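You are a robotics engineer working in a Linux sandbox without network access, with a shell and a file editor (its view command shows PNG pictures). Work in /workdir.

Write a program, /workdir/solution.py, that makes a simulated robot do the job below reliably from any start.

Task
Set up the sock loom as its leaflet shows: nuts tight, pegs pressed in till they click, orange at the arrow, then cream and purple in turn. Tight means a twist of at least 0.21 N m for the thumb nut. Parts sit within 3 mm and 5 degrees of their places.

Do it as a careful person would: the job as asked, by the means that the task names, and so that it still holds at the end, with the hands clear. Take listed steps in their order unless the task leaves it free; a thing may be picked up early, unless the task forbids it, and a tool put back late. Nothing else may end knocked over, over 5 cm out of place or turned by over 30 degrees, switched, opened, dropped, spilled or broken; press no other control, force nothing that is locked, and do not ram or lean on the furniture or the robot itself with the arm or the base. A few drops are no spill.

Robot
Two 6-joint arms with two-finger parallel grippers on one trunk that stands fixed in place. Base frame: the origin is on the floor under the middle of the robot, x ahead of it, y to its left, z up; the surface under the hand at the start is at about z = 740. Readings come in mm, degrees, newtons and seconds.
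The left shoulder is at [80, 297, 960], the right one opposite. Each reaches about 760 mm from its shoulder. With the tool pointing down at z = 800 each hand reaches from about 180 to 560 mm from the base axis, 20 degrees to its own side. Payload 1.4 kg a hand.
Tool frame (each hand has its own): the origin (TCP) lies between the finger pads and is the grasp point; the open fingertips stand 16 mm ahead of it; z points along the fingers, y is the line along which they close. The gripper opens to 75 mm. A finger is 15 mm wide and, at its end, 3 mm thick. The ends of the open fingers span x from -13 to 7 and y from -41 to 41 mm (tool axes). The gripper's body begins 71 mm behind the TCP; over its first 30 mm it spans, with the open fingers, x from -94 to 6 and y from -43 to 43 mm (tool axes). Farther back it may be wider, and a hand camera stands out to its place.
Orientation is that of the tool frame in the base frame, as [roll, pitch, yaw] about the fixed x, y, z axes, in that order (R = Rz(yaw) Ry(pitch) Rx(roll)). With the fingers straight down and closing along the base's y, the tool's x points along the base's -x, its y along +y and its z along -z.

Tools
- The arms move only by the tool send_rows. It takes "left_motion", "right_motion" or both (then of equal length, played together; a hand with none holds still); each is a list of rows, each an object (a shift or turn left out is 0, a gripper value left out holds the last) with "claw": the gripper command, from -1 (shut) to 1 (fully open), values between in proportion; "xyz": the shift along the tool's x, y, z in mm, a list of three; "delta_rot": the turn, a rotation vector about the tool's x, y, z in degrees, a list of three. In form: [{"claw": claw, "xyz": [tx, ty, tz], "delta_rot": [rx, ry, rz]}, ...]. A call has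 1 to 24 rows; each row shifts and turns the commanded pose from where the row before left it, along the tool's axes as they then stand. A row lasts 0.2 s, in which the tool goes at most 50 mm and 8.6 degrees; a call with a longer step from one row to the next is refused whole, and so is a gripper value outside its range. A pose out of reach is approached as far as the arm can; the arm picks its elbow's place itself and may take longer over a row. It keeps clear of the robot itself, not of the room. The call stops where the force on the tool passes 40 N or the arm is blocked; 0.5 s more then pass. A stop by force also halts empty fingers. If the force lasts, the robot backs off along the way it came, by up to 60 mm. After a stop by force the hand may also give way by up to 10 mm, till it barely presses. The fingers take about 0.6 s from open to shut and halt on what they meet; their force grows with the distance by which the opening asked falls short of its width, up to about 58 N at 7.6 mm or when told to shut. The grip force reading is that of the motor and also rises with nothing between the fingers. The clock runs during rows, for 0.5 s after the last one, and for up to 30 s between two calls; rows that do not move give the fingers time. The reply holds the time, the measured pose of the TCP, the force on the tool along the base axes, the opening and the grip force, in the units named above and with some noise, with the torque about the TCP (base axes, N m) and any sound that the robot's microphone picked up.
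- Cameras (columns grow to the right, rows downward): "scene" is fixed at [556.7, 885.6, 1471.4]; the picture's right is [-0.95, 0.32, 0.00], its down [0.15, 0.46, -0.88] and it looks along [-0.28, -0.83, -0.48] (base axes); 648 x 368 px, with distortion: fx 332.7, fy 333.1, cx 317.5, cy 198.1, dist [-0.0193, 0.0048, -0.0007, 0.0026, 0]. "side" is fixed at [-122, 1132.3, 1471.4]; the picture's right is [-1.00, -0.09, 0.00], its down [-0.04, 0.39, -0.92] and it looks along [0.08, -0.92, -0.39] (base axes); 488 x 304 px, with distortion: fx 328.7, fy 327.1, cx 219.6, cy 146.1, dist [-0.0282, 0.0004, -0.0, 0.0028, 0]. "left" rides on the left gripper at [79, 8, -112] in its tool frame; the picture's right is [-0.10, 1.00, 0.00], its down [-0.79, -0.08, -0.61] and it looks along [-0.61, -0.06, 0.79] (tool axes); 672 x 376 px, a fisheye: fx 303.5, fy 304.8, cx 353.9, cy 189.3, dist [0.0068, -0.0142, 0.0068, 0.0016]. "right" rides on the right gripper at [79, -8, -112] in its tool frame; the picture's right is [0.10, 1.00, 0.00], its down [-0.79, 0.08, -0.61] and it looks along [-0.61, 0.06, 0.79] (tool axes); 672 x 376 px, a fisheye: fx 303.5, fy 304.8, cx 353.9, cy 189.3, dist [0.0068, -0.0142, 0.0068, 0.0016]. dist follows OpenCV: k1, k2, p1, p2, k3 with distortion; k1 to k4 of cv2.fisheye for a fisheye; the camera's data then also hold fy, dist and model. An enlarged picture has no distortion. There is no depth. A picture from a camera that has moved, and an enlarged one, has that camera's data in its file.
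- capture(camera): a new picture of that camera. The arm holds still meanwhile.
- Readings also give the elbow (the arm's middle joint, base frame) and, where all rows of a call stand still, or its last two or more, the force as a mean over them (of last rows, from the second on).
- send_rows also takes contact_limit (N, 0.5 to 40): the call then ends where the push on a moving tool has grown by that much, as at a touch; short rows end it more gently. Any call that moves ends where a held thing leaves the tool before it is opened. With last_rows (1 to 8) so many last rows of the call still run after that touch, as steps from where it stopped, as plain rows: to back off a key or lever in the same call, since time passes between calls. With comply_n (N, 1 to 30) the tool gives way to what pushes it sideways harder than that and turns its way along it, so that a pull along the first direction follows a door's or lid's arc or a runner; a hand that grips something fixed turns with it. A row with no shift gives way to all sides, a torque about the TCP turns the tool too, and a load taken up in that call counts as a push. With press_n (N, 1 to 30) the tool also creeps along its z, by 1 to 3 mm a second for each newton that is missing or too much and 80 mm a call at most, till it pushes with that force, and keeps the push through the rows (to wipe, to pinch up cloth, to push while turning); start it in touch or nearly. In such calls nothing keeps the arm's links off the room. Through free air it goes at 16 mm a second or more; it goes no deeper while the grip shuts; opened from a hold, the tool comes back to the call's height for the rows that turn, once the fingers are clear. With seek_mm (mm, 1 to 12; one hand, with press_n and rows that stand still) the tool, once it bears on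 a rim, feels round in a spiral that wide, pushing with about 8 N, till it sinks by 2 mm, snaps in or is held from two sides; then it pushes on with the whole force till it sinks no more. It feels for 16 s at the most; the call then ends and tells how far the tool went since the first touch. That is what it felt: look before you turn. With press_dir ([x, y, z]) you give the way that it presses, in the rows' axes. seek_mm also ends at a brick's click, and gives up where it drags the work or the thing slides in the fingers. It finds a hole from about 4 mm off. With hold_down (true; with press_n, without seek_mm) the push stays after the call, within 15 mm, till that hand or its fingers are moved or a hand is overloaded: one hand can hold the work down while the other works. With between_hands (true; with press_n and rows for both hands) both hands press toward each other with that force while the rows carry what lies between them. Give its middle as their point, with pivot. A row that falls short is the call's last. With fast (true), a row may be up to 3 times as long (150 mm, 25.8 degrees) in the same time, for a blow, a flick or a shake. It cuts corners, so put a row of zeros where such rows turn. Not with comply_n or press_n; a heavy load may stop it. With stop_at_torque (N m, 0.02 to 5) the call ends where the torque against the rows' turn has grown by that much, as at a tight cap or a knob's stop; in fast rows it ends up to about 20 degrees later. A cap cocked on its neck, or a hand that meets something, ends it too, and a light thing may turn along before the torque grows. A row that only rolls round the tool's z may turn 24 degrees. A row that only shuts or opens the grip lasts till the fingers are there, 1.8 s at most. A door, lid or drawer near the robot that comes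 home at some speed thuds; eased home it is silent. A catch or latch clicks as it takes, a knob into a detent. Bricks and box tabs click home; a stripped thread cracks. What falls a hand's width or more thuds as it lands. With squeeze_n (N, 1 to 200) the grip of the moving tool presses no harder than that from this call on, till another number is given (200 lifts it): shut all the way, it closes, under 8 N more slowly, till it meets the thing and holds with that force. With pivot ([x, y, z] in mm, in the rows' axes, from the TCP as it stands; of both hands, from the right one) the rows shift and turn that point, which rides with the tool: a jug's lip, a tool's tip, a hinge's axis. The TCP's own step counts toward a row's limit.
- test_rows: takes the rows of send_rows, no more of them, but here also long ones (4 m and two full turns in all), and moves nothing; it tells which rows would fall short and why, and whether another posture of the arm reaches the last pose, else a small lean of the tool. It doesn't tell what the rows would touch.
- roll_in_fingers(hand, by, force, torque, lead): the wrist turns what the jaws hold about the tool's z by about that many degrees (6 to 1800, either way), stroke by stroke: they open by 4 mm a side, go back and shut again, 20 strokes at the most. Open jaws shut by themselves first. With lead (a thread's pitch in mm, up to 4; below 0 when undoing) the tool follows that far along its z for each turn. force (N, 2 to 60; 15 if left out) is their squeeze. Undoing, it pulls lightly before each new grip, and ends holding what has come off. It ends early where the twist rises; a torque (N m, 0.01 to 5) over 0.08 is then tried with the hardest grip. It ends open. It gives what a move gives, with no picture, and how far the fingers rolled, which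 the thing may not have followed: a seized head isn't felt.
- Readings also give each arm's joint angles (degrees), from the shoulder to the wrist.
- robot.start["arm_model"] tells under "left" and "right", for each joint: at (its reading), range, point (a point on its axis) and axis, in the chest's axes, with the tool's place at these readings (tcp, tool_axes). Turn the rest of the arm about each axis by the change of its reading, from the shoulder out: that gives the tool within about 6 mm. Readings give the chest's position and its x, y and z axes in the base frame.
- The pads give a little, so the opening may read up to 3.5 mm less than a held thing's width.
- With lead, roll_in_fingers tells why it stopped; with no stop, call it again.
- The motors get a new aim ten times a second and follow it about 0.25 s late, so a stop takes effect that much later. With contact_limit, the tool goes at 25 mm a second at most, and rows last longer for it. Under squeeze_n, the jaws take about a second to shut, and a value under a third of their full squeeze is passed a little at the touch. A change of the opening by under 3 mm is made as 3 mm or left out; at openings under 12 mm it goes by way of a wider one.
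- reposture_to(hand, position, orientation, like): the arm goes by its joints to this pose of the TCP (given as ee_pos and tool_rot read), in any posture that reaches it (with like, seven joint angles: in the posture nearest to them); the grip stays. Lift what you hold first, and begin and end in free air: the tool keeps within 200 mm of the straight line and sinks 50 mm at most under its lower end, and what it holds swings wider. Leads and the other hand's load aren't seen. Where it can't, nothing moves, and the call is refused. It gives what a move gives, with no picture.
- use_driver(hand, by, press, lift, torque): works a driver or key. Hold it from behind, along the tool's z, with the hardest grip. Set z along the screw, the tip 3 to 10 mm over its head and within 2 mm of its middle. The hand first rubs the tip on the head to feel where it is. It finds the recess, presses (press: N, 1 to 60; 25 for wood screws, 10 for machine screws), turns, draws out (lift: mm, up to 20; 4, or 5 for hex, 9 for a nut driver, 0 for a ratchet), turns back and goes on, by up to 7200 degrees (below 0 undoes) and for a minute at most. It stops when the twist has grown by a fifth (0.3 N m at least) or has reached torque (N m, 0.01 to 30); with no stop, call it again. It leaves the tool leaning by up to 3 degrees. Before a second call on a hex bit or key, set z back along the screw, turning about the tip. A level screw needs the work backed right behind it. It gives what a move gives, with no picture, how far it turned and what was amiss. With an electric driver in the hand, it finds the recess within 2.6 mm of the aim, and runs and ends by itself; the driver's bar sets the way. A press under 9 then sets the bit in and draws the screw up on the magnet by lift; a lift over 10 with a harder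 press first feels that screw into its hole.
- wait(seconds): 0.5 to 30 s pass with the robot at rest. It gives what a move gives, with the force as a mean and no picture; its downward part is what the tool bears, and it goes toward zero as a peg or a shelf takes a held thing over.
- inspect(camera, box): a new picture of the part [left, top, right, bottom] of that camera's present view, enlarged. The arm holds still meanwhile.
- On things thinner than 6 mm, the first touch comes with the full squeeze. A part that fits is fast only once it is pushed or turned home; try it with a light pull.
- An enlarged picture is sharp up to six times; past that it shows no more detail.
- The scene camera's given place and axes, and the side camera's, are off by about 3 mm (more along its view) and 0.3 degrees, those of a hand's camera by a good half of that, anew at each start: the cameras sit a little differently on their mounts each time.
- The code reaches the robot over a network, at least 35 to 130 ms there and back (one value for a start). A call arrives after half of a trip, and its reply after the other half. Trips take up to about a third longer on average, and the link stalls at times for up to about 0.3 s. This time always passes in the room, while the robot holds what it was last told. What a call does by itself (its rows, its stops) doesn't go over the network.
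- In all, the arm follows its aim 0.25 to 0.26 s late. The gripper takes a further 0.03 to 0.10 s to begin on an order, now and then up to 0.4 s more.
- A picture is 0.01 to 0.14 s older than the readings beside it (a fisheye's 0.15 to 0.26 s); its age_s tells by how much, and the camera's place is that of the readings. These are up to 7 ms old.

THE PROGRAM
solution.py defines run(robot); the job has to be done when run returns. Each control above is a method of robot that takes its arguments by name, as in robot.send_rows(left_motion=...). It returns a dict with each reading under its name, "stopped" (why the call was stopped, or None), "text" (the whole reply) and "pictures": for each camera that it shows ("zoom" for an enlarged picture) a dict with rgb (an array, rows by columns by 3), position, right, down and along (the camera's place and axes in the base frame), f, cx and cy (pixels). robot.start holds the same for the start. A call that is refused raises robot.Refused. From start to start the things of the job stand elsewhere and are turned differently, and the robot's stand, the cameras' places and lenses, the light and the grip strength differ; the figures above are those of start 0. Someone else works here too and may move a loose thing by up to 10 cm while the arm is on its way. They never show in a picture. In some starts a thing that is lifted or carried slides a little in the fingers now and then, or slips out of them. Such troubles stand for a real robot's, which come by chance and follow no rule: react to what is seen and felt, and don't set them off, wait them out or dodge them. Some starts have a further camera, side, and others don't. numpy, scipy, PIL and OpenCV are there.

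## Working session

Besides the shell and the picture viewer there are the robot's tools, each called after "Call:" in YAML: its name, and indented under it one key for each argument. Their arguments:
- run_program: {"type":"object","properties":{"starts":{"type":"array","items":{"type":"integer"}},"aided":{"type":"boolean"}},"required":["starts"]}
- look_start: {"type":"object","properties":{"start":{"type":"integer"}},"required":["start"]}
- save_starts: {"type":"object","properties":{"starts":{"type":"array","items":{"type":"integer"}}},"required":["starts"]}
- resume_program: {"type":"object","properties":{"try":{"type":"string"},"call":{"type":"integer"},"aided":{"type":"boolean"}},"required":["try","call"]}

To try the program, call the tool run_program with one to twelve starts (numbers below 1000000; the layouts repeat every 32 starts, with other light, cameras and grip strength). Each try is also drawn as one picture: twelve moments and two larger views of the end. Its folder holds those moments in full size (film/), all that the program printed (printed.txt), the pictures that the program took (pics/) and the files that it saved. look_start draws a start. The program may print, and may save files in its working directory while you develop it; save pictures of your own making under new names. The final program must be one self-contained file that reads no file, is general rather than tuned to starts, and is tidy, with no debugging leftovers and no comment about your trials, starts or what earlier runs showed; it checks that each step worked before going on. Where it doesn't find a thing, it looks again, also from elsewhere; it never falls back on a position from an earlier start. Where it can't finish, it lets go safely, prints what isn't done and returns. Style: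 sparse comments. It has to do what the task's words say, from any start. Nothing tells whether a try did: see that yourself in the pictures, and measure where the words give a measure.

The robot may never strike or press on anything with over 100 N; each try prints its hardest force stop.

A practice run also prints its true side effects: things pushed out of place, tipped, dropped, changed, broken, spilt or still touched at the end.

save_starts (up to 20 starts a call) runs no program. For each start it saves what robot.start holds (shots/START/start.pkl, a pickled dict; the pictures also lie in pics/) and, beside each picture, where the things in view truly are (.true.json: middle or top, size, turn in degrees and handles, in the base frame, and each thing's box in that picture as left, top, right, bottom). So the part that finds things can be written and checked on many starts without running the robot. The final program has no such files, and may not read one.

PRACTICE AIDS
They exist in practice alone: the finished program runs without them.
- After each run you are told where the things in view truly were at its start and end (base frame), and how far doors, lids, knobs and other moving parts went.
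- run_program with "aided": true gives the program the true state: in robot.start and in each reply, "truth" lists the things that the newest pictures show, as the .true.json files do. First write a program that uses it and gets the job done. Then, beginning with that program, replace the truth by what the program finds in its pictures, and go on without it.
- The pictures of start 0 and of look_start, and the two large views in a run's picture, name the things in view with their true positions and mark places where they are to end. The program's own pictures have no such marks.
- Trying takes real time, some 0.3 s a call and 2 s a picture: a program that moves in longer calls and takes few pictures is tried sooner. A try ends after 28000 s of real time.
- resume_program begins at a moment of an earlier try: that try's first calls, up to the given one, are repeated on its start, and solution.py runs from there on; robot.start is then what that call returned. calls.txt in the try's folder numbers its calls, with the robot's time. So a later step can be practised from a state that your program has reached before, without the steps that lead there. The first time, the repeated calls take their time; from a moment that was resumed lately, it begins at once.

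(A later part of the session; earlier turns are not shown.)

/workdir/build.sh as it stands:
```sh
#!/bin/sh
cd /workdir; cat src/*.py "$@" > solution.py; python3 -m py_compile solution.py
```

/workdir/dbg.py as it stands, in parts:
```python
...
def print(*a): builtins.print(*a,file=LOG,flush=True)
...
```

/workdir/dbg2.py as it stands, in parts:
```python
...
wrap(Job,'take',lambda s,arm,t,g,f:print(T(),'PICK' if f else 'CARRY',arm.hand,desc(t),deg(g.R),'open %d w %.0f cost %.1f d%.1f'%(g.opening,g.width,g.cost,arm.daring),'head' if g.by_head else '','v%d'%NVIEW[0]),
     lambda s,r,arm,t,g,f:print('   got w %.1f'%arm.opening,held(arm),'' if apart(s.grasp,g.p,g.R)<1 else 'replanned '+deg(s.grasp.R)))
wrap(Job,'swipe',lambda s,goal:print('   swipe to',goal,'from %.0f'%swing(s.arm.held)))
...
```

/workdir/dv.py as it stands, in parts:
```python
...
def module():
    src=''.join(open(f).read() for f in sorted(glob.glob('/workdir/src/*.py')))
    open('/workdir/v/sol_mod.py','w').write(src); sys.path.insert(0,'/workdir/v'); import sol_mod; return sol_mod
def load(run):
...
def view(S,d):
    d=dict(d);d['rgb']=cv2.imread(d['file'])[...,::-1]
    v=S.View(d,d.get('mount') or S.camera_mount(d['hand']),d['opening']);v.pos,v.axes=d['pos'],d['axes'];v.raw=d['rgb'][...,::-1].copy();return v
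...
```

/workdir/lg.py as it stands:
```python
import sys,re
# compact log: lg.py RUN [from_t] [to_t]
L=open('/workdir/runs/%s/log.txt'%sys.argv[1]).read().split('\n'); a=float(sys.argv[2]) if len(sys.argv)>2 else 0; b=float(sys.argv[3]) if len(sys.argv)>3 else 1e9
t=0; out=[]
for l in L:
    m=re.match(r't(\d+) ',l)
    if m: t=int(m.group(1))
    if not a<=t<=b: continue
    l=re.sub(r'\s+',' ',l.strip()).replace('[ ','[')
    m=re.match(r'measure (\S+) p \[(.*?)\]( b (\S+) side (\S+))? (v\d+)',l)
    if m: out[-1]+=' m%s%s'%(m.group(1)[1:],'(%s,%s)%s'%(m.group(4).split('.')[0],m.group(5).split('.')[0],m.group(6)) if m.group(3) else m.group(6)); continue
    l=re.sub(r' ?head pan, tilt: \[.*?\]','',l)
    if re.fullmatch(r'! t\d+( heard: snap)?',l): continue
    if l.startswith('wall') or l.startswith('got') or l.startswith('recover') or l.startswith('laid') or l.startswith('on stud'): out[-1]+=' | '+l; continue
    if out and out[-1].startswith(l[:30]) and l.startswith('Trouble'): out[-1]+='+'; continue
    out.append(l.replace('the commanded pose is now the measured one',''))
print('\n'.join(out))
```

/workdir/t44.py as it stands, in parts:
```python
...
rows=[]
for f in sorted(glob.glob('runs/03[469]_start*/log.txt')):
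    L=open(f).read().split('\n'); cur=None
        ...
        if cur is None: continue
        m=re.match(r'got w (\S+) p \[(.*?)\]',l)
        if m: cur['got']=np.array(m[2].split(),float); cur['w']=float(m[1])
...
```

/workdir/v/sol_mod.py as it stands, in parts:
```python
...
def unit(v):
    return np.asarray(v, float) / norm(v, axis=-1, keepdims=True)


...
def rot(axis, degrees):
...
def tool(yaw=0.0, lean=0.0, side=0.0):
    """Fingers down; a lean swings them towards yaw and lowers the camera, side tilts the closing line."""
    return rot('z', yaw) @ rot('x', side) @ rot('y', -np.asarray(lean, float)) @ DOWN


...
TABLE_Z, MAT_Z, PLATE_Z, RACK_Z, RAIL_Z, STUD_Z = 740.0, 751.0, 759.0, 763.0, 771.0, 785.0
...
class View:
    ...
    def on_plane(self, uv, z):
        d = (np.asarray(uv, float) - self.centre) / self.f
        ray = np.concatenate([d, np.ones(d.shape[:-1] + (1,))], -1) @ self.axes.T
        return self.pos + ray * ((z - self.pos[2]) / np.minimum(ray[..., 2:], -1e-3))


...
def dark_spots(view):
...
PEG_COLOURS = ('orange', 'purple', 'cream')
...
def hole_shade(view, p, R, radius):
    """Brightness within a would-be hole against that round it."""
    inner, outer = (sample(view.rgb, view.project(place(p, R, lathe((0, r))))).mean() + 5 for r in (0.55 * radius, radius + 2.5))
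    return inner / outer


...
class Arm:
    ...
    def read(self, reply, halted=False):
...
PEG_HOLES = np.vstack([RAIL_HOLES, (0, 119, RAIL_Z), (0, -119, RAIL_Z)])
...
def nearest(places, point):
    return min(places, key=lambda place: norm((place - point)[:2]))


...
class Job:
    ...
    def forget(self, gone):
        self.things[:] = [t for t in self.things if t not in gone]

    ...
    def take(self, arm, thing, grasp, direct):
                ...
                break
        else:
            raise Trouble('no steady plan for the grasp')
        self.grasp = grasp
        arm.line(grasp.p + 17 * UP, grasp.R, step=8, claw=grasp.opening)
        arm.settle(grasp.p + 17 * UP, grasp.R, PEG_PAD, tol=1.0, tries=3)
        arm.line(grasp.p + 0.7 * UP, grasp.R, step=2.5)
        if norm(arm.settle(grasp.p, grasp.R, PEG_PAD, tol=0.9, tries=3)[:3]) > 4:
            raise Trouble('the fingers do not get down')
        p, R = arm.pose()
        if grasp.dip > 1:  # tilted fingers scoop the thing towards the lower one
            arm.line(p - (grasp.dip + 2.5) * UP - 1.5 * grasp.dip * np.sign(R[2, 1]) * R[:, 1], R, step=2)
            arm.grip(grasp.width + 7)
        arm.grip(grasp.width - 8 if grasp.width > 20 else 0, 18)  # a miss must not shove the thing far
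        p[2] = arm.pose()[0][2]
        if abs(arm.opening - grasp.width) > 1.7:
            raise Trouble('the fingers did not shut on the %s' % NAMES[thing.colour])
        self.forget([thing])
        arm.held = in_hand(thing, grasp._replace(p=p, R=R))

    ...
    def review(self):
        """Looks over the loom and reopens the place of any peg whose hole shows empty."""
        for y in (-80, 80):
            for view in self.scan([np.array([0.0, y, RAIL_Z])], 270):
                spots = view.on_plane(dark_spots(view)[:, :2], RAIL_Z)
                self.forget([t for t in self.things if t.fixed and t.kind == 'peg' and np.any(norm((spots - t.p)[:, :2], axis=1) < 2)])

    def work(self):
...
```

View /workdir/v/a.png

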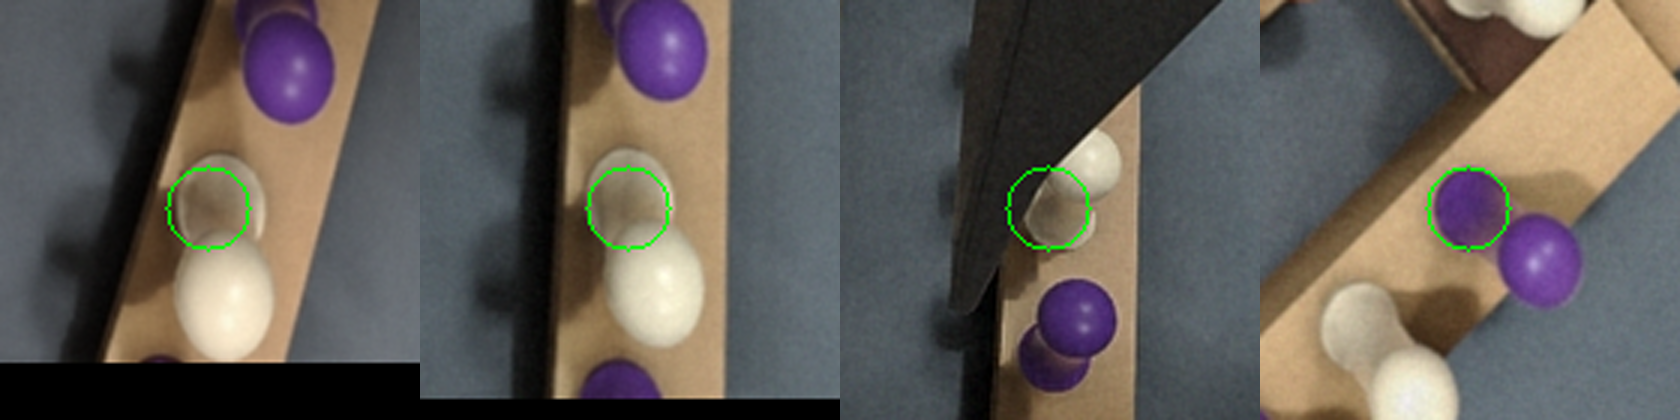

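```bash
cd /workdir && python3 - <<'E'
p='src/g_job.py'; s=open(p).read()
old="""                self.forget([t for t in self.things if t.fixed and t.kind == 'peg' and np.any(norm((spots - t.p)[:, :2], axis=1) < 2)])
"""
new="""                empty = [spot for spot in spots if hole_shade(view, spot, np.eye(3), 4.2) < 0.6]
                self.forget([t for t in self.things if t.fixed and t.kind == 'peg' and any(norm((spot - t.p)[:2]) < 2 for spot in empty)])
"""
assert old in s; open(p,'w').write(s.replace(old,new))
E
cat > t46.py <<'E'
# shade of spots at loom holes: empty (surveys) against filled (reviews and late views)
import dv,cv2,numpy as np,glob,sys,re
S=dv.module()
from sol_mod import *
E,F=[],[]
for run in sorted(glob.glob('runs/040_start*')+glob.glob('runs/036_start*')):
    run=run.split('/')[-1]; V=dv.load(run)
    for d in V[12:23]+V[-45:]:
        if d['holes']<=0 or d['tag'] not in ('survey','','take','lay','recover','review'): continue
        v=dv.view(S,d); sp=dark_spots(v)
        if not len(sp): continue
        for p in v.on_plane(sp[:,:2],RAIL_Z):
            h=nearest(PEG_HOLES,p)
            if norm((h-p)[:2])<2 and unit(v.pos-h)[2]>.75:
                filled=any(k=='peg' and norm((q-h)[:2])<2 for k,c,q,R,s in d['things'])
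                (F if filled else E).append(hole_shade(v,p,np.eye(3),4.2))
print(len(E),np.percentile(E,(1,50,90,99,100)).round(2)); print(len(F),np.sort(F).round(2))
E
timeout 500 python3 t46.py; for r in runs/040_start*; do n=$(basename $r); python3 lg.py $n | grep -B2 -E "^Trouble: (the pose|the peg does not|the arm fell|stopped|the peg is not to be)" | cut -c1-215 | sed "s/^/${n#040_start} /"; done | grep -v -- "--$"
```

```text
1162 [0.08 0.18 0.3  0.34 0.4 ]
1 [0.87]
1025 t161 CARRY left brown [-208. 153.2 752.8] h-91 e0 s0.87 yaw 69 lean -23 side -13 open 60 w 43 cost 9.0 d0.7 v27
1025 ! t174 left hand out of reach, approached as far as the arm can: row 13 (row 13: the arm would meet the robot's body; short by 5.0 mm and 1.0 degrees)
1025 Trouble: the pose is out of reach | recover t174 [-213.3 192.9 797.9] w 60.1 v27
1029 t1766 PICK right purple [-159.6 20.9 757.8] h-35 e-1 s0.84 yaw 145 lean -11 side -0 open 27 w 13 cost 11.2 d0.7 head v123 | got w 13.3 p [-1.5 0.4 11.2] b 80.0 side -0.0
1029 swipe to 35.0 from 80 | wall [-33.6 -62.6 815. ] yaw 0 lean 45 side 0 gain -45 n 11 m.97(26,-6)v125 m.91(23,-6)v127 m.91(22,-6)v128
1029 Trouble: the arm fell short of its aim | recover t1835 [40.5 31.1 825.7] w 12.6 v129
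1030 t761 tighten [0. 173. 785.]
1030 ! t997 left hand out of reach, approached as far as the arm can: row 1 (row 1: the arm can't take that pose from this posture; short by 0.0 mm and 3.0 degrees)
1030 Trouble: the pose is out of reach | recover t998 [-1.5 172.3 791.3] w 44.2 v62
1032 swipe to 30.0 from 65 | wall [-25.5 -63.2 815.7] yaw 0 lean 30 side 0 gain -35 n 9
1032 ! t1860 stopped in row 6 (right hand): the held thing left the tool; 
1032 Trouble: stopped in row 6 (right hand): the held thing left the tool;  | recover t1861 [-80.1 -72.1 837.5] w 0.0 v126
1037 t366 PICK left brass [-123.8 40. 759. ] h0 e-0 s0.97 yaw -60 lean 25 side 0 open 45 w 27 cost 0.6 d0.7 v57 | got w 27.4 p [-1.5 -0.1 6.4] m.93v58
1037 ! t394 stopped in row 5 (left hand): the held thing left the tool; 
1037 Trouble: stopped in row 5 (left hand): the held thing left the tool;  | recover t395 [-46. 110.9 828.9] w 0.0 v59
1037 t2612 PICK right cream [78.4 -227.9 757.7] h-9 e-1 s0.72 yaw -9 lean 46 side 10 open 27 w 13 cost 19.3 d0.7 head v212 | got w 13.3 p [4.5 -0.3 14.9] b -45.0 side 0.0
1037 swipe to 30.0 from -45 | wall [-45.6 -269.5 812.4] yaw -90 lean 0 side 0 gain 67 n 15 m.85(-43,-2)v214
1037 Trouble: the peg is not to be made out in the fingers | recover t2656 [-46.3 -265. 837.8] w 12.9 v215 | laid yaw -80 lean 15 side 0 [-128.1 -37.5 805.6]
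1039 t644 tighten [0. 173. 785.]
1039 ! t804 left hand out of reach, approached as far as the arm can: row 1 (row 1: the arm can't take that pose from this posture; short by 0.0 mm and 3.0 degrees)
1039 Trouble: the pose is out of reach | recover t805 [1.7 175.6 792.6] w 43.7 v45
1039 t2543 PICK right cream [-152. -360.7 757.9] h-14 e-1 s0.89 yaw -14 lean 1 side 0 open 20 w 13 cost 16.3 d0.7 head v194 | got w 13.2 p [-2.2 0.7 10. ] b -90.0 side -0.0
1039 swipe to 20.0 from -90 | wall [-132.8 -325.2 806.5] yaw 90 lean -40 side 0 gain 72 n 16 m.74(-29,2)v196
1039 Trouble: the peg is not to be made out in the fingers | recover t2590 [-133.2 -330.2 831.7] w 13.0 v197 | laid yaw 99 lean 15 side 0 [-148.3 -183.6 809.8]
1044 t1384 PICK left purple [-105.5 378.8 758.1] h30 e-2 s0.63 yaw 30 lean 2 side 10 open 27 w 13 cost 20.7 d0.7 head v94 | got w 13.5 p [-1. -0.1 11.7] b -85.0 side -0.0
1044 swipe to 30.0 from -85 | wall [-117.5 323.2 807.1] yaw -90 lean -40 side 0 gain 67 n 15 m.89(-29,-0)v96
1044 Trouble: the peg is not to be made out in the fingers | recover t1430 [-117.1 327.7 830.5] w 12.8 v97 | laid yaw -80 lean 14 side 1 [-126.8 -27.6 798.1]
1048 enter [-33. 90.] yaw -41 q2 89 [-1.8 -0.8] seen [8.6 0.6 -3.1] miss m.84(42,-7)v85 m.94(52,-7)v86 m.94(52,-7)v88 m.73(48,-7)v89
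1048 enter [-33. 90.] yaw -41 q2 87 [-2.2 -0.2] seen [5.5 0.6 -2.4] miss
1048 Trouble: the peg does not go in | recover t1241 [-36.4 94.1 831.1] w 12.8 v90
1049 t616 tighten [0. 173. 785.]
1049 ! t730 left hand out of reach, approached as far as the arm can: row 1 (row 1: the arm can't take that pose from this posture; short by 0.0 mm and 3.0 degrees)
1049 Trouble: the pose is out of reach | recover t731 [-1.7 174.1 793.8] w 44.0 v42
```

```bash
cd /workdir && python3 lg.py 040_start1048 980 1420 | cut -c1-250; echo; for n in 1030 1039 1049; do python3 lg.py 040_start$n | grep -A4 "row 1: the arm can't" | cut -c1-220; done; grep -n "Q_LO\|Q_HI" src/a_kin.py
```

```text
t1050 PICK left orange [-78.7 374.2 757.7] h159 e-1 s0.62 yaw -21 lean 4 side -0 open 27 w 13 cost 15.3 d0.7 head v47 | got w 13.2 p [-0.2 -0.3 10.5] b 95.0 side -0.0
swipe to 40.0 from 95 | wall [-133.2 269.5 805.1] yaw -90 lean 55 side 0 gain -55 n 13 m.99(40,-7)v49 m.85(33,-7)v51 m.95(39,-7)v52 m.80(29,-7)v53
enter [-33. 90.1] yaw -41 q2 65 [0. 0.] seen [1.5 0. -3.2] miss m.86(32,-7)v55 m.96(39,-7)v56 m.77(31,-7)v57
enter [-32.9 90. ] yaw -41 q2 64 [-0.9 0.1] seen [1.7 -0.1 -3. ] miss m.89(34,-7)v59 m.96(39,-7)v60 m.79(33,-7)v61
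enter [-33. 90.] yaw -41 q2 65 [-1.4 0.2] seen [3.9 0. -3.1] miss m.91(38,-7)v63 m.96(42,-7)v64 m.71(40,-7)v65
enter [-33. 90.] yaw -41 q2 71 [-1.3 0.8] seen [3.6 0.8 -3. ] IN
press F 20 depth 2.2 none ()
draws_out True w 12.8 t1170 v66 m.86(40,-7)v67 m.94(48,-7)v68 m.95(49,-6)v70 m.80(43,-7)v71
enter [-33. 90.] yaw -41 q2 83 [-1.5 0.9] seen [9.3 0.4 -4.3] miss m.89(48,-7)v73 m.94(54,-7)v74 m.94(55,-7)v76 m.77(45,-7)v77
enter [-33. 90.] yaw -41 q2 90 [-2.1 0.1] seen [10. 0.2 -3.2] miss m.89(50,-7)v79 m.95(54,-7)v80 m.94(54,-7)v82 m.81(44,-7)v83
enter [-33. 90.] yaw -41 q2 89 [-1.8 -0.8] seen [8.6 0.6 -3.1] miss m.84(42,-7)v85 m.94(52,-7)v86 m.94(52,-7)v88 m.73(48,-7)v89
enter [-33. 90.] yaw -41 q2 87 [-2.2 -0.2] seen [5.5 0.6 -2.4] miss
Trouble: the peg does not go in | recover t1241 [-36.4 94.1 831.1] w 12.8 v90
draws_out True w 12.8 t1244 v90 | laid yaw 60 lean 3 side -0 [-162.5 153.8 806.6]
t1268 PICK right orange [-170.8 139.5 757.6] h-113 e-1 s0.73 yaw 67 lean -6 side -0 open 27 w 13 cost 7.8 d0.7 head v92 | got w 13.2 p [-0. 0.5 11.3] b 85.0 side -0.0
swipe to 20.0 from 85 | wall [-38.1 77.3 814.7] yaw 0 lean 40 side 0 gain -65 n 15 m.99(8,-3)v94 m.97(8,-3)v96 m.90(6,-3)v97
enter [-33.2 90. ] yaw 25 q2 59 [0. 0.] seen [1.6 0. -3.6] IN
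press F 16 depth 10.5 SNAP ()
t1342 PICK right purple [-90.1 228.8 758.3] h47 e-2 s0.80 yaw 47 lean 32 side 0 open 27 w 13 cost 7.1 d0.7 head v98 | got w 13.2 p [1.6 -0.1 11.4] b -60.0 side -0.0
swipe to 15.0 from -60 | wall [-117.5 -269.5 808.1] yaw -90 lean -15 side 0 gain 67 n 15 m.95(10,6)v100 m.93(7,6)v102 m.82(9,7)v103
enter [-33. -90.] yaw 2 q2 78 [0. 0.] seen [1. 0.2 -2.9] IN
press F 16 depth 9.3 SNAP ()
confirm purple [-190.4 250.3 763.5] h113 e28 s0.57 True t1423

! t997 left hand out of reach, approached as far as the arm can: row 1 (row 1: the arm can't take that pose from this posture; short by 0.0 mm and 3.0 degrees)
Trouble: the pose is out of reach | recover t998 [-1.5 172.3 791.3] w 44.2 v62
t1012 tighten [0. 173. 785.]
tight left yaw 61 lean 0 side -0 5 [0.31, 0.4, 0.49, 0.52, 0.6]
t1040 PICK left orange [-29.6 430.1 746.5] h170 e-0 s0.82 yaw -10 lean -10 side -0 open 20 w 13 cost 8.3 d0.7 head v66 | got w 13.3 p [-3. -1.5 11.6] b 80.0 side -0.0
! t804 left hand out of reach, approached as far as the arm can: row 1 (row 1: the arm can't take that pose from this posture; short by 0.0 mm and 3.0 degrees)
Trouble: the pose is out of reach | recover t805 [1.7 175.6 792.6] w 43.7 v45
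t820 tighten [0. 173. 785.]
tight left yaw 66 lean 0 side 0 30 [0.05, 0.11, 0.07, 0.07, 0.07, 0.11, 0.07, 0.2, 0.26, 0.23, 0.3, 0.36, 0.42, 0.49]
t936 PICK left orange [-19.4 384.6 757.2] h161 e1 s0.74 yaw -19 lean 16 side -10 open 20 w 13 cost 21.8 d0.7 head v49 | got w 13.5 p [-0.7 -2.6 14. ] b 105.0 side 0.0
! t730 left hand out of reach, approached as far as the arm can: row 1 (row 1: the arm can't take that pose from this posture; short by 0.0 mm and 3.0 degrees)
Trouble: the pose is out of reach | recover t731 [-1.7 174.1 793.8] w 44.0 v42
t746 tighten [0. 173. 785.]
tight left yaw 43 lean 0 side 0 26 [0.1, 0.08, 0.04, 0.12, 0.06, 0.11, 0.09, 0.07, 0.11, 0.09, 0.03, 0.11, 0.32, 0.49]
t894 PICK left orange [-118.8 418.5 750.7] h108 e20 s0.82 yaw -72 lean 5 side 0 open 27 w 13 cost 7.2 d0.7 head v46 | got w 13.6 p [-2.7 0.2 10.6] b 75.0 side -0.0
69:Q_LO = np.array([-148.0, -88, 20, -88, 2, -118])
70:Q_HI = np.array([173.0, 118, 175, 88, 178, 118])
```

```bash
cd /workdir && cat src/a_kin.py && ./build.sh && python3 - <<'E'
import ast,re,collections
src=open('/workdir/solution.py').read(); T=ast.parse(src)
words=collections.Counter(re.findall(r'[A-Za-z_]\w*',src))
names=set()
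for n in ast.walk(T):
    if isinstance(n,(ast.FunctionDef,ast.ClassDef)): names.add(n.name)
    if isinstance(n,ast.Name) and isinstance(n.ctx,ast.Store): names.add(n.id)
    if isinstance(n,ast.Attribute) and isinstance(n.ctx,ast.Store): names.add(n.attr)
print('once:',[n for n in names if words[n]<2])
# attributes stored but never loaded; locals never loaded
loadA={n.attr for n in ast.walk(T) if isinstance(n,ast.Attribute) and isinstance(n.ctx,ast.Load)}
print('attr:',{n.attr for n in ast.walk(T) if isinstance(n,ast.Attribute) and isinstance(n.ctx,ast.Store)}-loadA)
for f in ast.walk(T):
    if isinstance(f,ast.FunctionDef):
        st={n.id for n in ast.walk(f) if isinstance(n,ast.Name) and isinstance(n.ctx,ast.Store)}|{a.arg for a in f.args.args}
        ld={n.id for n in ast.walk(f) if isinstance(n,ast.Name) and isinstance(n.ctx,ast.Load)}
        if st-ld-{'_','self'}: print(f.name,st-ld-{'_','self'})
L=src.split('\n'); print(len(L),'lines; longest',max(map(len,L)),'>140:',sum(len(l)>140 for l in L),'>120:',sum(len(l)>120 for l in L),'comments',sum('#' in l for l in L))
for l in L:
    if '#' in l and '-----' not in l: print(l.strip()[l.strip().index('#'):])
E
```

```text
"""Sets up the sock loom: two bridges, two thumb nuts, then sixteen pegs, in the leaflet's order.

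Lengths are mm and angles degrees. The scene frame has the base's axes and its origin under the loom's middle.
"""
import contextlib
import itertools
from collections import namedtuple

import cv2
import numpy as np
from numpy.linalg import norm
from scipy.spatial.transform import Rotation

UP = np.array([0.0, 0.0, 1.0])
DOWN = np.diag([-1.0, 1.0, -1.0])


class Trouble(Exception):
    """A step did not work; the caller looks again and retries."""


def unit(v):
    return np.asarray(v, float) / norm(v, axis=-1, keepdims=True)


def expm(v):
    return Rotation.from_rotvec(v).as_matrix()


def logm(R):
    return Rotation.from_matrix(R).as_rotvec()


def rot(axis, degrees):
    a = np.radians(np.asarray(degrees, float))
    i = 'xyz'.index(axis)
    j, k = (i + 1) % 3, (i + 2) % 3
    R = np.zeros(a.shape + (3, 3))
    R[..., i, i] = 1
    R[..., j, j] = R[..., k, k] = np.cos(a)
    R[..., j, k], R[..., k, j] = -np.sin(a), np.sin(a)
    return R


def apply(R, v):
    return (R @ np.asarray(v, float)[..., None])[..., 0]


def place(p, R, points):
    return p[..., None, :] + points @ np.swapaxes(R, -1, -2)


def grid(*axes):
    return [g.ravel() for g in np.meshgrid(*[np.asarray(a, float) for a in axes], indexing='ij')]


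def heading(v):
    return np.degrees(np.arctan2(v[..., 1], v[..., 0]))


def tool(yaw=0.0, lean=0.0, side=0.0):
    """Fingers down; a lean swings them towards yaw and lowers the camera, side tilts the closing line."""
    return rot('z', yaw) @ rot('x', side) @ rot('y', -np.asarray(lean, float)) @ DOWN


# ---------------------------------------------------------------- kinematics

SIDE = {'left': 1.0, 'right': -1.0}
Q_LO = np.array([-148.0, -88, 20, -88, 2, -118])
Q_HI = np.array([173.0, 118, 175, 88, 178, 118])
TCP = np.array([44.0, 0, 166.3])


def foot(hand):
    return np.array([60.0, 300 * SIDE[hand], 960])


def chain(hand, q):
    s = SIDE[hand]
    R0 = rot('z', -s * q[..., 0])
    R1 = R0 @ rot('y', q[..., 1])
    R2 = R1 @ rot('y', q[..., 2] - 90)
    R3 = R2 @ rot('y', q[..., 3] - 90)
    R4 = R3 @ rot('x', s * (q[..., 4] - 90))
    R = R4 @ rot('z', s * q[..., 5]) @ DOWN
    shoulder = foot(hand) + R0 @ [20.0, 0, 0]
    elbow = shoulder + R1 @ [0, 0, 264.0]
    wrist = elbow + R2 @ [245.0, 0, 60]
    cuff = wrist + R3 @ [0, 0, -74.0]
    axes = [-s * R0[..., 2], R0[..., 1], R0[..., 1], R0[..., 1], s * R3[..., 0], s * R4[..., 2]]
    return cuff + R @ TCP, R, [foot(hand), shoulder, elbow, wrist, cuff, cuff], axes, (R1, R2, R3)


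def fk(hand, q):
    return chain(hand, q)[:2]


def ik(hand, p, R):
    s = SIDE[hand]
    w = p - R @ TCP - foot(hand)
    yaw = heading(w)
    L = rot('z', -yaw) @ R @ DOWN
    pitch = np.arctan2(L[..., 0, 2], L[..., 2, 2])
    tilt = np.degrees(-np.arcsin(np.clip(L[..., 1, 2], -1, 1)))
    roll = np.degrees(np.arctan2(L[..., 1, 0], L[..., 1, 1]))
    x = np.hypot(w[..., 0], w[..., 1]) - 20 + 74 * np.sin(pitch)
    z = w[..., 2] + 74 * np.cos(pitch)
    upper, fore, d = 264.0, np.hypot(245, 60), np.hypot(x, z)
    bend = np.arccos(np.clip((d * d - upper ** 2 - fore ** 2) / (2 * upper * fore), -1, 1))
    q1 = np.degrees(np.arctan2(x, z) - np.arctan2(fore * np.sin(bend), upper + fore * np.cos(bend)))
    q2 = np.degrees(bend + np.arctan2(60, 245))
    return np.stack([-s * yaw, q1, q2, np.degrees(pitch) - q1 - q2 + 180, 90 + s * tilt, s * roll], -1)


def gravity(hand, q):
    _, R, (_, shoulder, elbow, wrist, cuff, _), axes, _ = chain(hand, q)
    masses = [(1.2, (shoulder + elbow) / 2, 1), (1.0, (elbow + wrist) / 2, 2), (0.4, (wrist + cuff) / 2, 3),
              (0.9, cuff + R @ [10, 0, 50.0], 5)]
    torque = np.zeros(np.shape(q))
    for j, at in enumerate((shoulder, elbow, wrist, cuff, cuff), 1):
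        arm = sum(0.0098 * mass * (centre - at) for mass, centre, last in masses if last >= j)
        torque[..., j] = arm[..., 0] * axes[j][..., 1] - arm[..., 1] * axes[j][..., 0]
    return torque


# The read pose is off the true one by joint errors (offset, sine, cosine, sag) and small link errors.
Q_MID = np.array([15.0, 35, 85, 50, 90, 0])
LOOM_GUESS = np.array([490.0, -140, 0])
ERROR_SD = np.r_[2.5, 1.5, 1.0, 0.01, 2.5, 2.5, 1.5, 0.4, 3.0, 2.5, 1.5, 0.5, 3.0, 2.0, 1.5, 1.2, 2.5, 1.0, 1.5, 2.0,
                 3.0, 0.3, 0.3, 2.0, 120, 120, 5, [0.7] * 3, [1.5] * 3, [0.3] * 3, [2.0] * 9]
ORIGIN, AT_TOOL = slice(24, 27), slice(30, 33)
BOARD_DRIFT = np.r_[np.zeros(24), 0.35, 0.35, 0, 0, 0, 0.03, np.zeros(15)]


def true_pose(hand, q, errors):
    a = np.radians(q - Q_MID)
    terms = np.stack([np.ones_like(a), np.sin(a), np.cos(a) - 1, gravity(hand, q)], -1)
    shape = errors.shape[:-1]
    shift, lean, at_tool, twist, *at_links = np.moveaxis(errors[..., 24:].reshape(shape + (7, 3)), -2, 0)
    p, R, _, _, links = chain(hand, q + (terms * errors[..., :24].reshape(shape + (6, 4))).sum(-1))
    p = p + apply(R, at_tool) + sum(apply(L, d) for L, d in zip(links, at_links))
    lean = expm(np.radians(lean))
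    return apply(lean, p - foot(hand)) + foot(hand) + shift - LOOM_GUESS, lean @ R @ expm(np.radians(twist))


once: []
attr: {'edges'}
edge_misfit {'uv'}
2023 lines; longest 144 >140: 4 >120: 62 comments 21
# The read pose is off the true one by joint errors (offset, sine, cosine, sag) and small link errors.
# the robot's plate, in the base frame
# Convex pieces. A peg's origin is its head's middle, with z towards the head; a bridge's is the top of its stud hole,
# with x towards its peg hole; a nut's is the middle of its top.
# -- moving
# -- looking
# the swing at which a held peg hides behind its head
# from here on the twist is read more often
# N m over the free-running twist, with a margin for the joints' friction
# -- knowing where things are
# -- choosing
# -- handling
# tilted fingers scoop the thing towards the lower one
# a miss must not shove the thing far
```

```bash
cd /workdir && grep -n "edges" dbg.py dbg2.py | head; grep -il crack runs/0[34]*/log.txt | head -3; cat > t47.py <<'E'
import re,glob,numpy as np,dv
S=dv.module()
from sol_mod import *
rows=[]
for f in sorted(glob.glob('runs/03[469]_start*/log.txt')+glob.glob('runs/040_start*/log.txt')):
    L=open(f).read().split('\n'); cur=None
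    for l in L:
        l=re.sub(r'\s+',' ',l.strip()).replace('[ ','[')
        m=re.match(r't(\d+) (PICK|CARRY) (\w+) (\w+)( STAND)? \[(.*?)\] h(\S+) e(\S+) s\S+ yaw (\S+) lean (\S+) side (\S+) open (\S+) w (\S+)',l)
        if m:
            cur=dict(run=f[5:-8],t=int(m[1]),col=m[4],st=bool(m[5]),pos=np.array(m[6].split(),float),h=float(m[7]),R=tool(float(m[9]),float(m[10]),float(m[11])),w=int(m[13]),res=None,lean=float(m[10]),side=float(m[11])); rows.append(cur); continue
        if cur is None: continue
        m=re.match(r'got w (\S+) p \[(.*?)\]',l)
        if m and cur['res'] is None: cur['res']='ok'; cur['p']=np.array(m[2].split(),float); cur['re']='replanned' in l
        if 'left the tool' in l and cur['res']=='ok': cur['res']='lost'
        if l.startswith('laid') or l.startswith('enter'): cur=None; continue
        if l.startswith('Trouble') and cur['res'] is None: cur['res']='shut' if 'did not shut' in l or 'left the' in l else 'down' if 'get down' in l else 'other'
        m=re.match(r'recover t\d+ \[(.*?)\] w (\S+)',l)
        if m and 'p' not in cur:
            P=cur['pos']-(19.8*rot('z',cur['h'])[:,0] if cur['w']==13 else 0); cur['p']=(P-np.array(m[1].split(),float))@cur['R']; cur['got']=float(m[2])
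np.set_printoptions(precision=1,suppress=True,linewidth=200)
for w in (51,13):
    Q=[r for r in rows if r['w']==w and r['col'] in PEG_COLOURS and not r['st'] and 'p' in r]
    print('width',w,{k:sum(r['res']==k for r in Q) for k in ('ok','lost','shut','down','other')})
    print(' ok z',np.percentile([r['p'][2] for r in Q if r['res']=='ok'],(5,50,75,90,95,98,100)))
    for r in Q:
        if r['res'] in ('shut','lost'): print('  ',r['run'],r['t'],r['res'],r['pos'],'lean',r['lean'],r['side'],r['p'],r.get('got'))
E
python3 t47.py
```

```text
dbg.py:15:        d=dict(n=view.n,tag=TAG[0],hand=self.hand,f=pic['f'],cx=pic['cx'],cy=pic['cy'],pos=view.pos,axes=view.axes,tool=(p1,R1),before=(p,R),opening=self.opening,holes=getattr(view,'holes',-1),tint=np.median(self.casts,0),mount=self.mount,edges=getattr(view,'edges',-1),
dbg.py:19:        if VERBOSE>1 and d['holes']>=0: print('  view',view.n,TAG[0],self.hand,'holes',view.holes,'edges',getattr(view,'edges',0),'jump',p1-p,'%.2f'%np.degrees(norm(logm(R1@R.T))))
width 51 {'ok': 156, 'lost': 1, 'shut': 14, 'down': 12, 'other': 7}
 ok z [ 9.7 11.2 11.8 14.2 15.3 16.7 18. ]
   034_start72 1643 lost [  3.  244.1 757.9] lean 25.0 3.0 [-21.9   0.3  20.6] None
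   036_start25 2342 shut [ 161.8 -176.5  746.9] lean 40.0 -1.0 [-0.8 -1.6 20.1] 42.6
   036_start25 2791 shut [ 53.  -73.2 758.1] lean 10.0 -2.0 [ 5.1 -0.2  9.9] 42.9
   036_start25 2968 shut [ 53.4 -76.2 758.1] lean 5.0 -2.0 [ 4.6  2.1 11.5] 44.4
   036_start25 3122 shut [167.8  71.8 747. ] lean 45.0 -2.0 [-1.8 -0.4 16.7] 43.2
   036_start25 3165 shut [ 55.1  89.7 758.2] lean 25.0 -2.0 [ 6.9 -1.8  9.2] 42.0
   036_start25 3442 shut [174.5 150.7 747.1] lean 40.0 2.0 [-1.4 -0.2 15.7] 43.2
   036_start25 3499 shut [173.9 144.9 747.1] lean 40.0 -2.0 [-2.7 -1.9 15.5] 43.2
   036_start25 3541 shut [173.8 143.1 747.1] lean 40.0 -2.0 [-1.9  0.9 15.4] 43.2
   036_start25 3610 shut [174.1 144.2 747.1] lean 40.0 2.0 [ 1.   1.2 16.9] 44.4
   039_start265 2945 shut [ 124.3 -346.2  757.9] lean 50.0 1.0 [ 0.4 -2.2 17. ] 42.9
   039_start48 1080 shut [ 159.3 -182.5  746.9] lean 45.0 1.0 [-1.6  1.6 16.6] 44.4
   039_start57 1610 shut [ 158.9 -182.2  746.9] lean 45.0 1.0 [-1.5  0.3 15.9] 43.1
   040_start1029 2681 shut [ 161.5 -270.3  749.6] lean 46.0 8.0 [-1.9  1.5 17.6] 42.8
   040_start1040 2492 shut [ 158.7 -264.7  746.8] lean 45.0 1.0 [-0.7  0.6 17.3] 44.3
width 13 {'ok': 589, 'lost': 10, 'shut': 1, 'down': 21, 'other': 9}
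 ok z [10.2 11.4 12.  12.7 13.6 14.7 17.1]
   034_start133 1378 lost [-33.9 247.1 764.7] lean 51.0 0.0 [ 2.6 -0.5 12.2] None
   034_start46 880 lost [-43.3 420.1 752.2] lean 15.0 0.0 [-0.9 -1.7 11.4] None
   034_start46 1273 lost [ 13.4 379.3 757.7] lean -1.0 10.0 [-0.2 -0.9 11.9] None
   034_start64 1716 lost [  78.9 -381.1  757.9] lean 31.0 0.0 [ 1.6 -0.3 11.9] None
   036_start25 1993 lost [ 151.6 -198.4  751.2] lean 26.0 9.0 [ 0.6  0.3 13.7] None
   036_start27 1193 shut [-30.1 234.4 762.2] lean 33.0 10.0 [ 4.6  0.4 16.8] 0.0
   039_start23 2521 lost [-141.2  -75.1  757.8] lean -21.0 -0.0 [-2.6 -0.  11.8] None
   039_start265 2211 lost [-120.3  141.5  758. ] lean -7.0 -0.0 [ 1.6 -1.  11.6] None
   039_start56 2891 lost [-137.3   56.1  757.8] lean -11.0 -0.0 [-3.3  0.4 10.9] None
   039_start99 1926 lost [-149.2  190.1  757.8] lean -11.0 -0.0 [-0.1 -0.9 11.9] None
   040_start1032 1835 lost [-150.2  -55.8  758.2] lean -12.0 -0.0 [-3.1  1.   9.7] None
```

```bash
cd /workdir && ls && cat build.sh && wc -l src/*.py
```

```text
__pycache__
an1.py
an2.py
an3.py
arm0.py
build.sh
cal0.py
dbg.py
dbg2.py
ds.py
dv.py
f1.py
f2.py
f3.py
f4.py
f5.py
f6.py
f7.py
f8.py
kin.py
lg.py
mont.py
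old
ortho.py
p1.py
p2.py
p3.py
p4.py
ph.py
pics
pk.py
pl.py
runs
shots
solution.py
src
start0
t1.py
t10.py
t11.py
t12.py
t13.py
t14.py
t15.py
t16.py
t17.py
t18.py
t19.py
t2.py
t20.py
t21.py
t22.py
t23.py
t24.py
t25.py
t26.py
t27.py
t28.py
t29.py
t3.py
t30.py
t31.py
t32.py
t33.py
t34.py
t35.py
t36.py
t37.py
t38.py
t39.py
t4.py
t40.py
t41.py
t42.py
t43.py
t44.py
t45.py
t46.py
t47.py
t5.py
t6.py
t7.py
t8.py
t9.py
truth.py
v
vw.py
x10.py
x11.py
x12.py
x13.py
x14.py
x20.py
x21.py
x22.py
x7.py
x8.py
x9.py
xc.py
xl.py
#!/bin/sh
cd /workdir; cat src/*.py "$@" > solution.py; python3 -m py_compile solution.py
  145 src/a_kin.py
  164 src/b_world.py
  180 src/c_view.py
  266 src/d_find.py
  381 src/e_arm.py
  232 src/f_plan.py
  654 src/g_job.py
 2022 total
```

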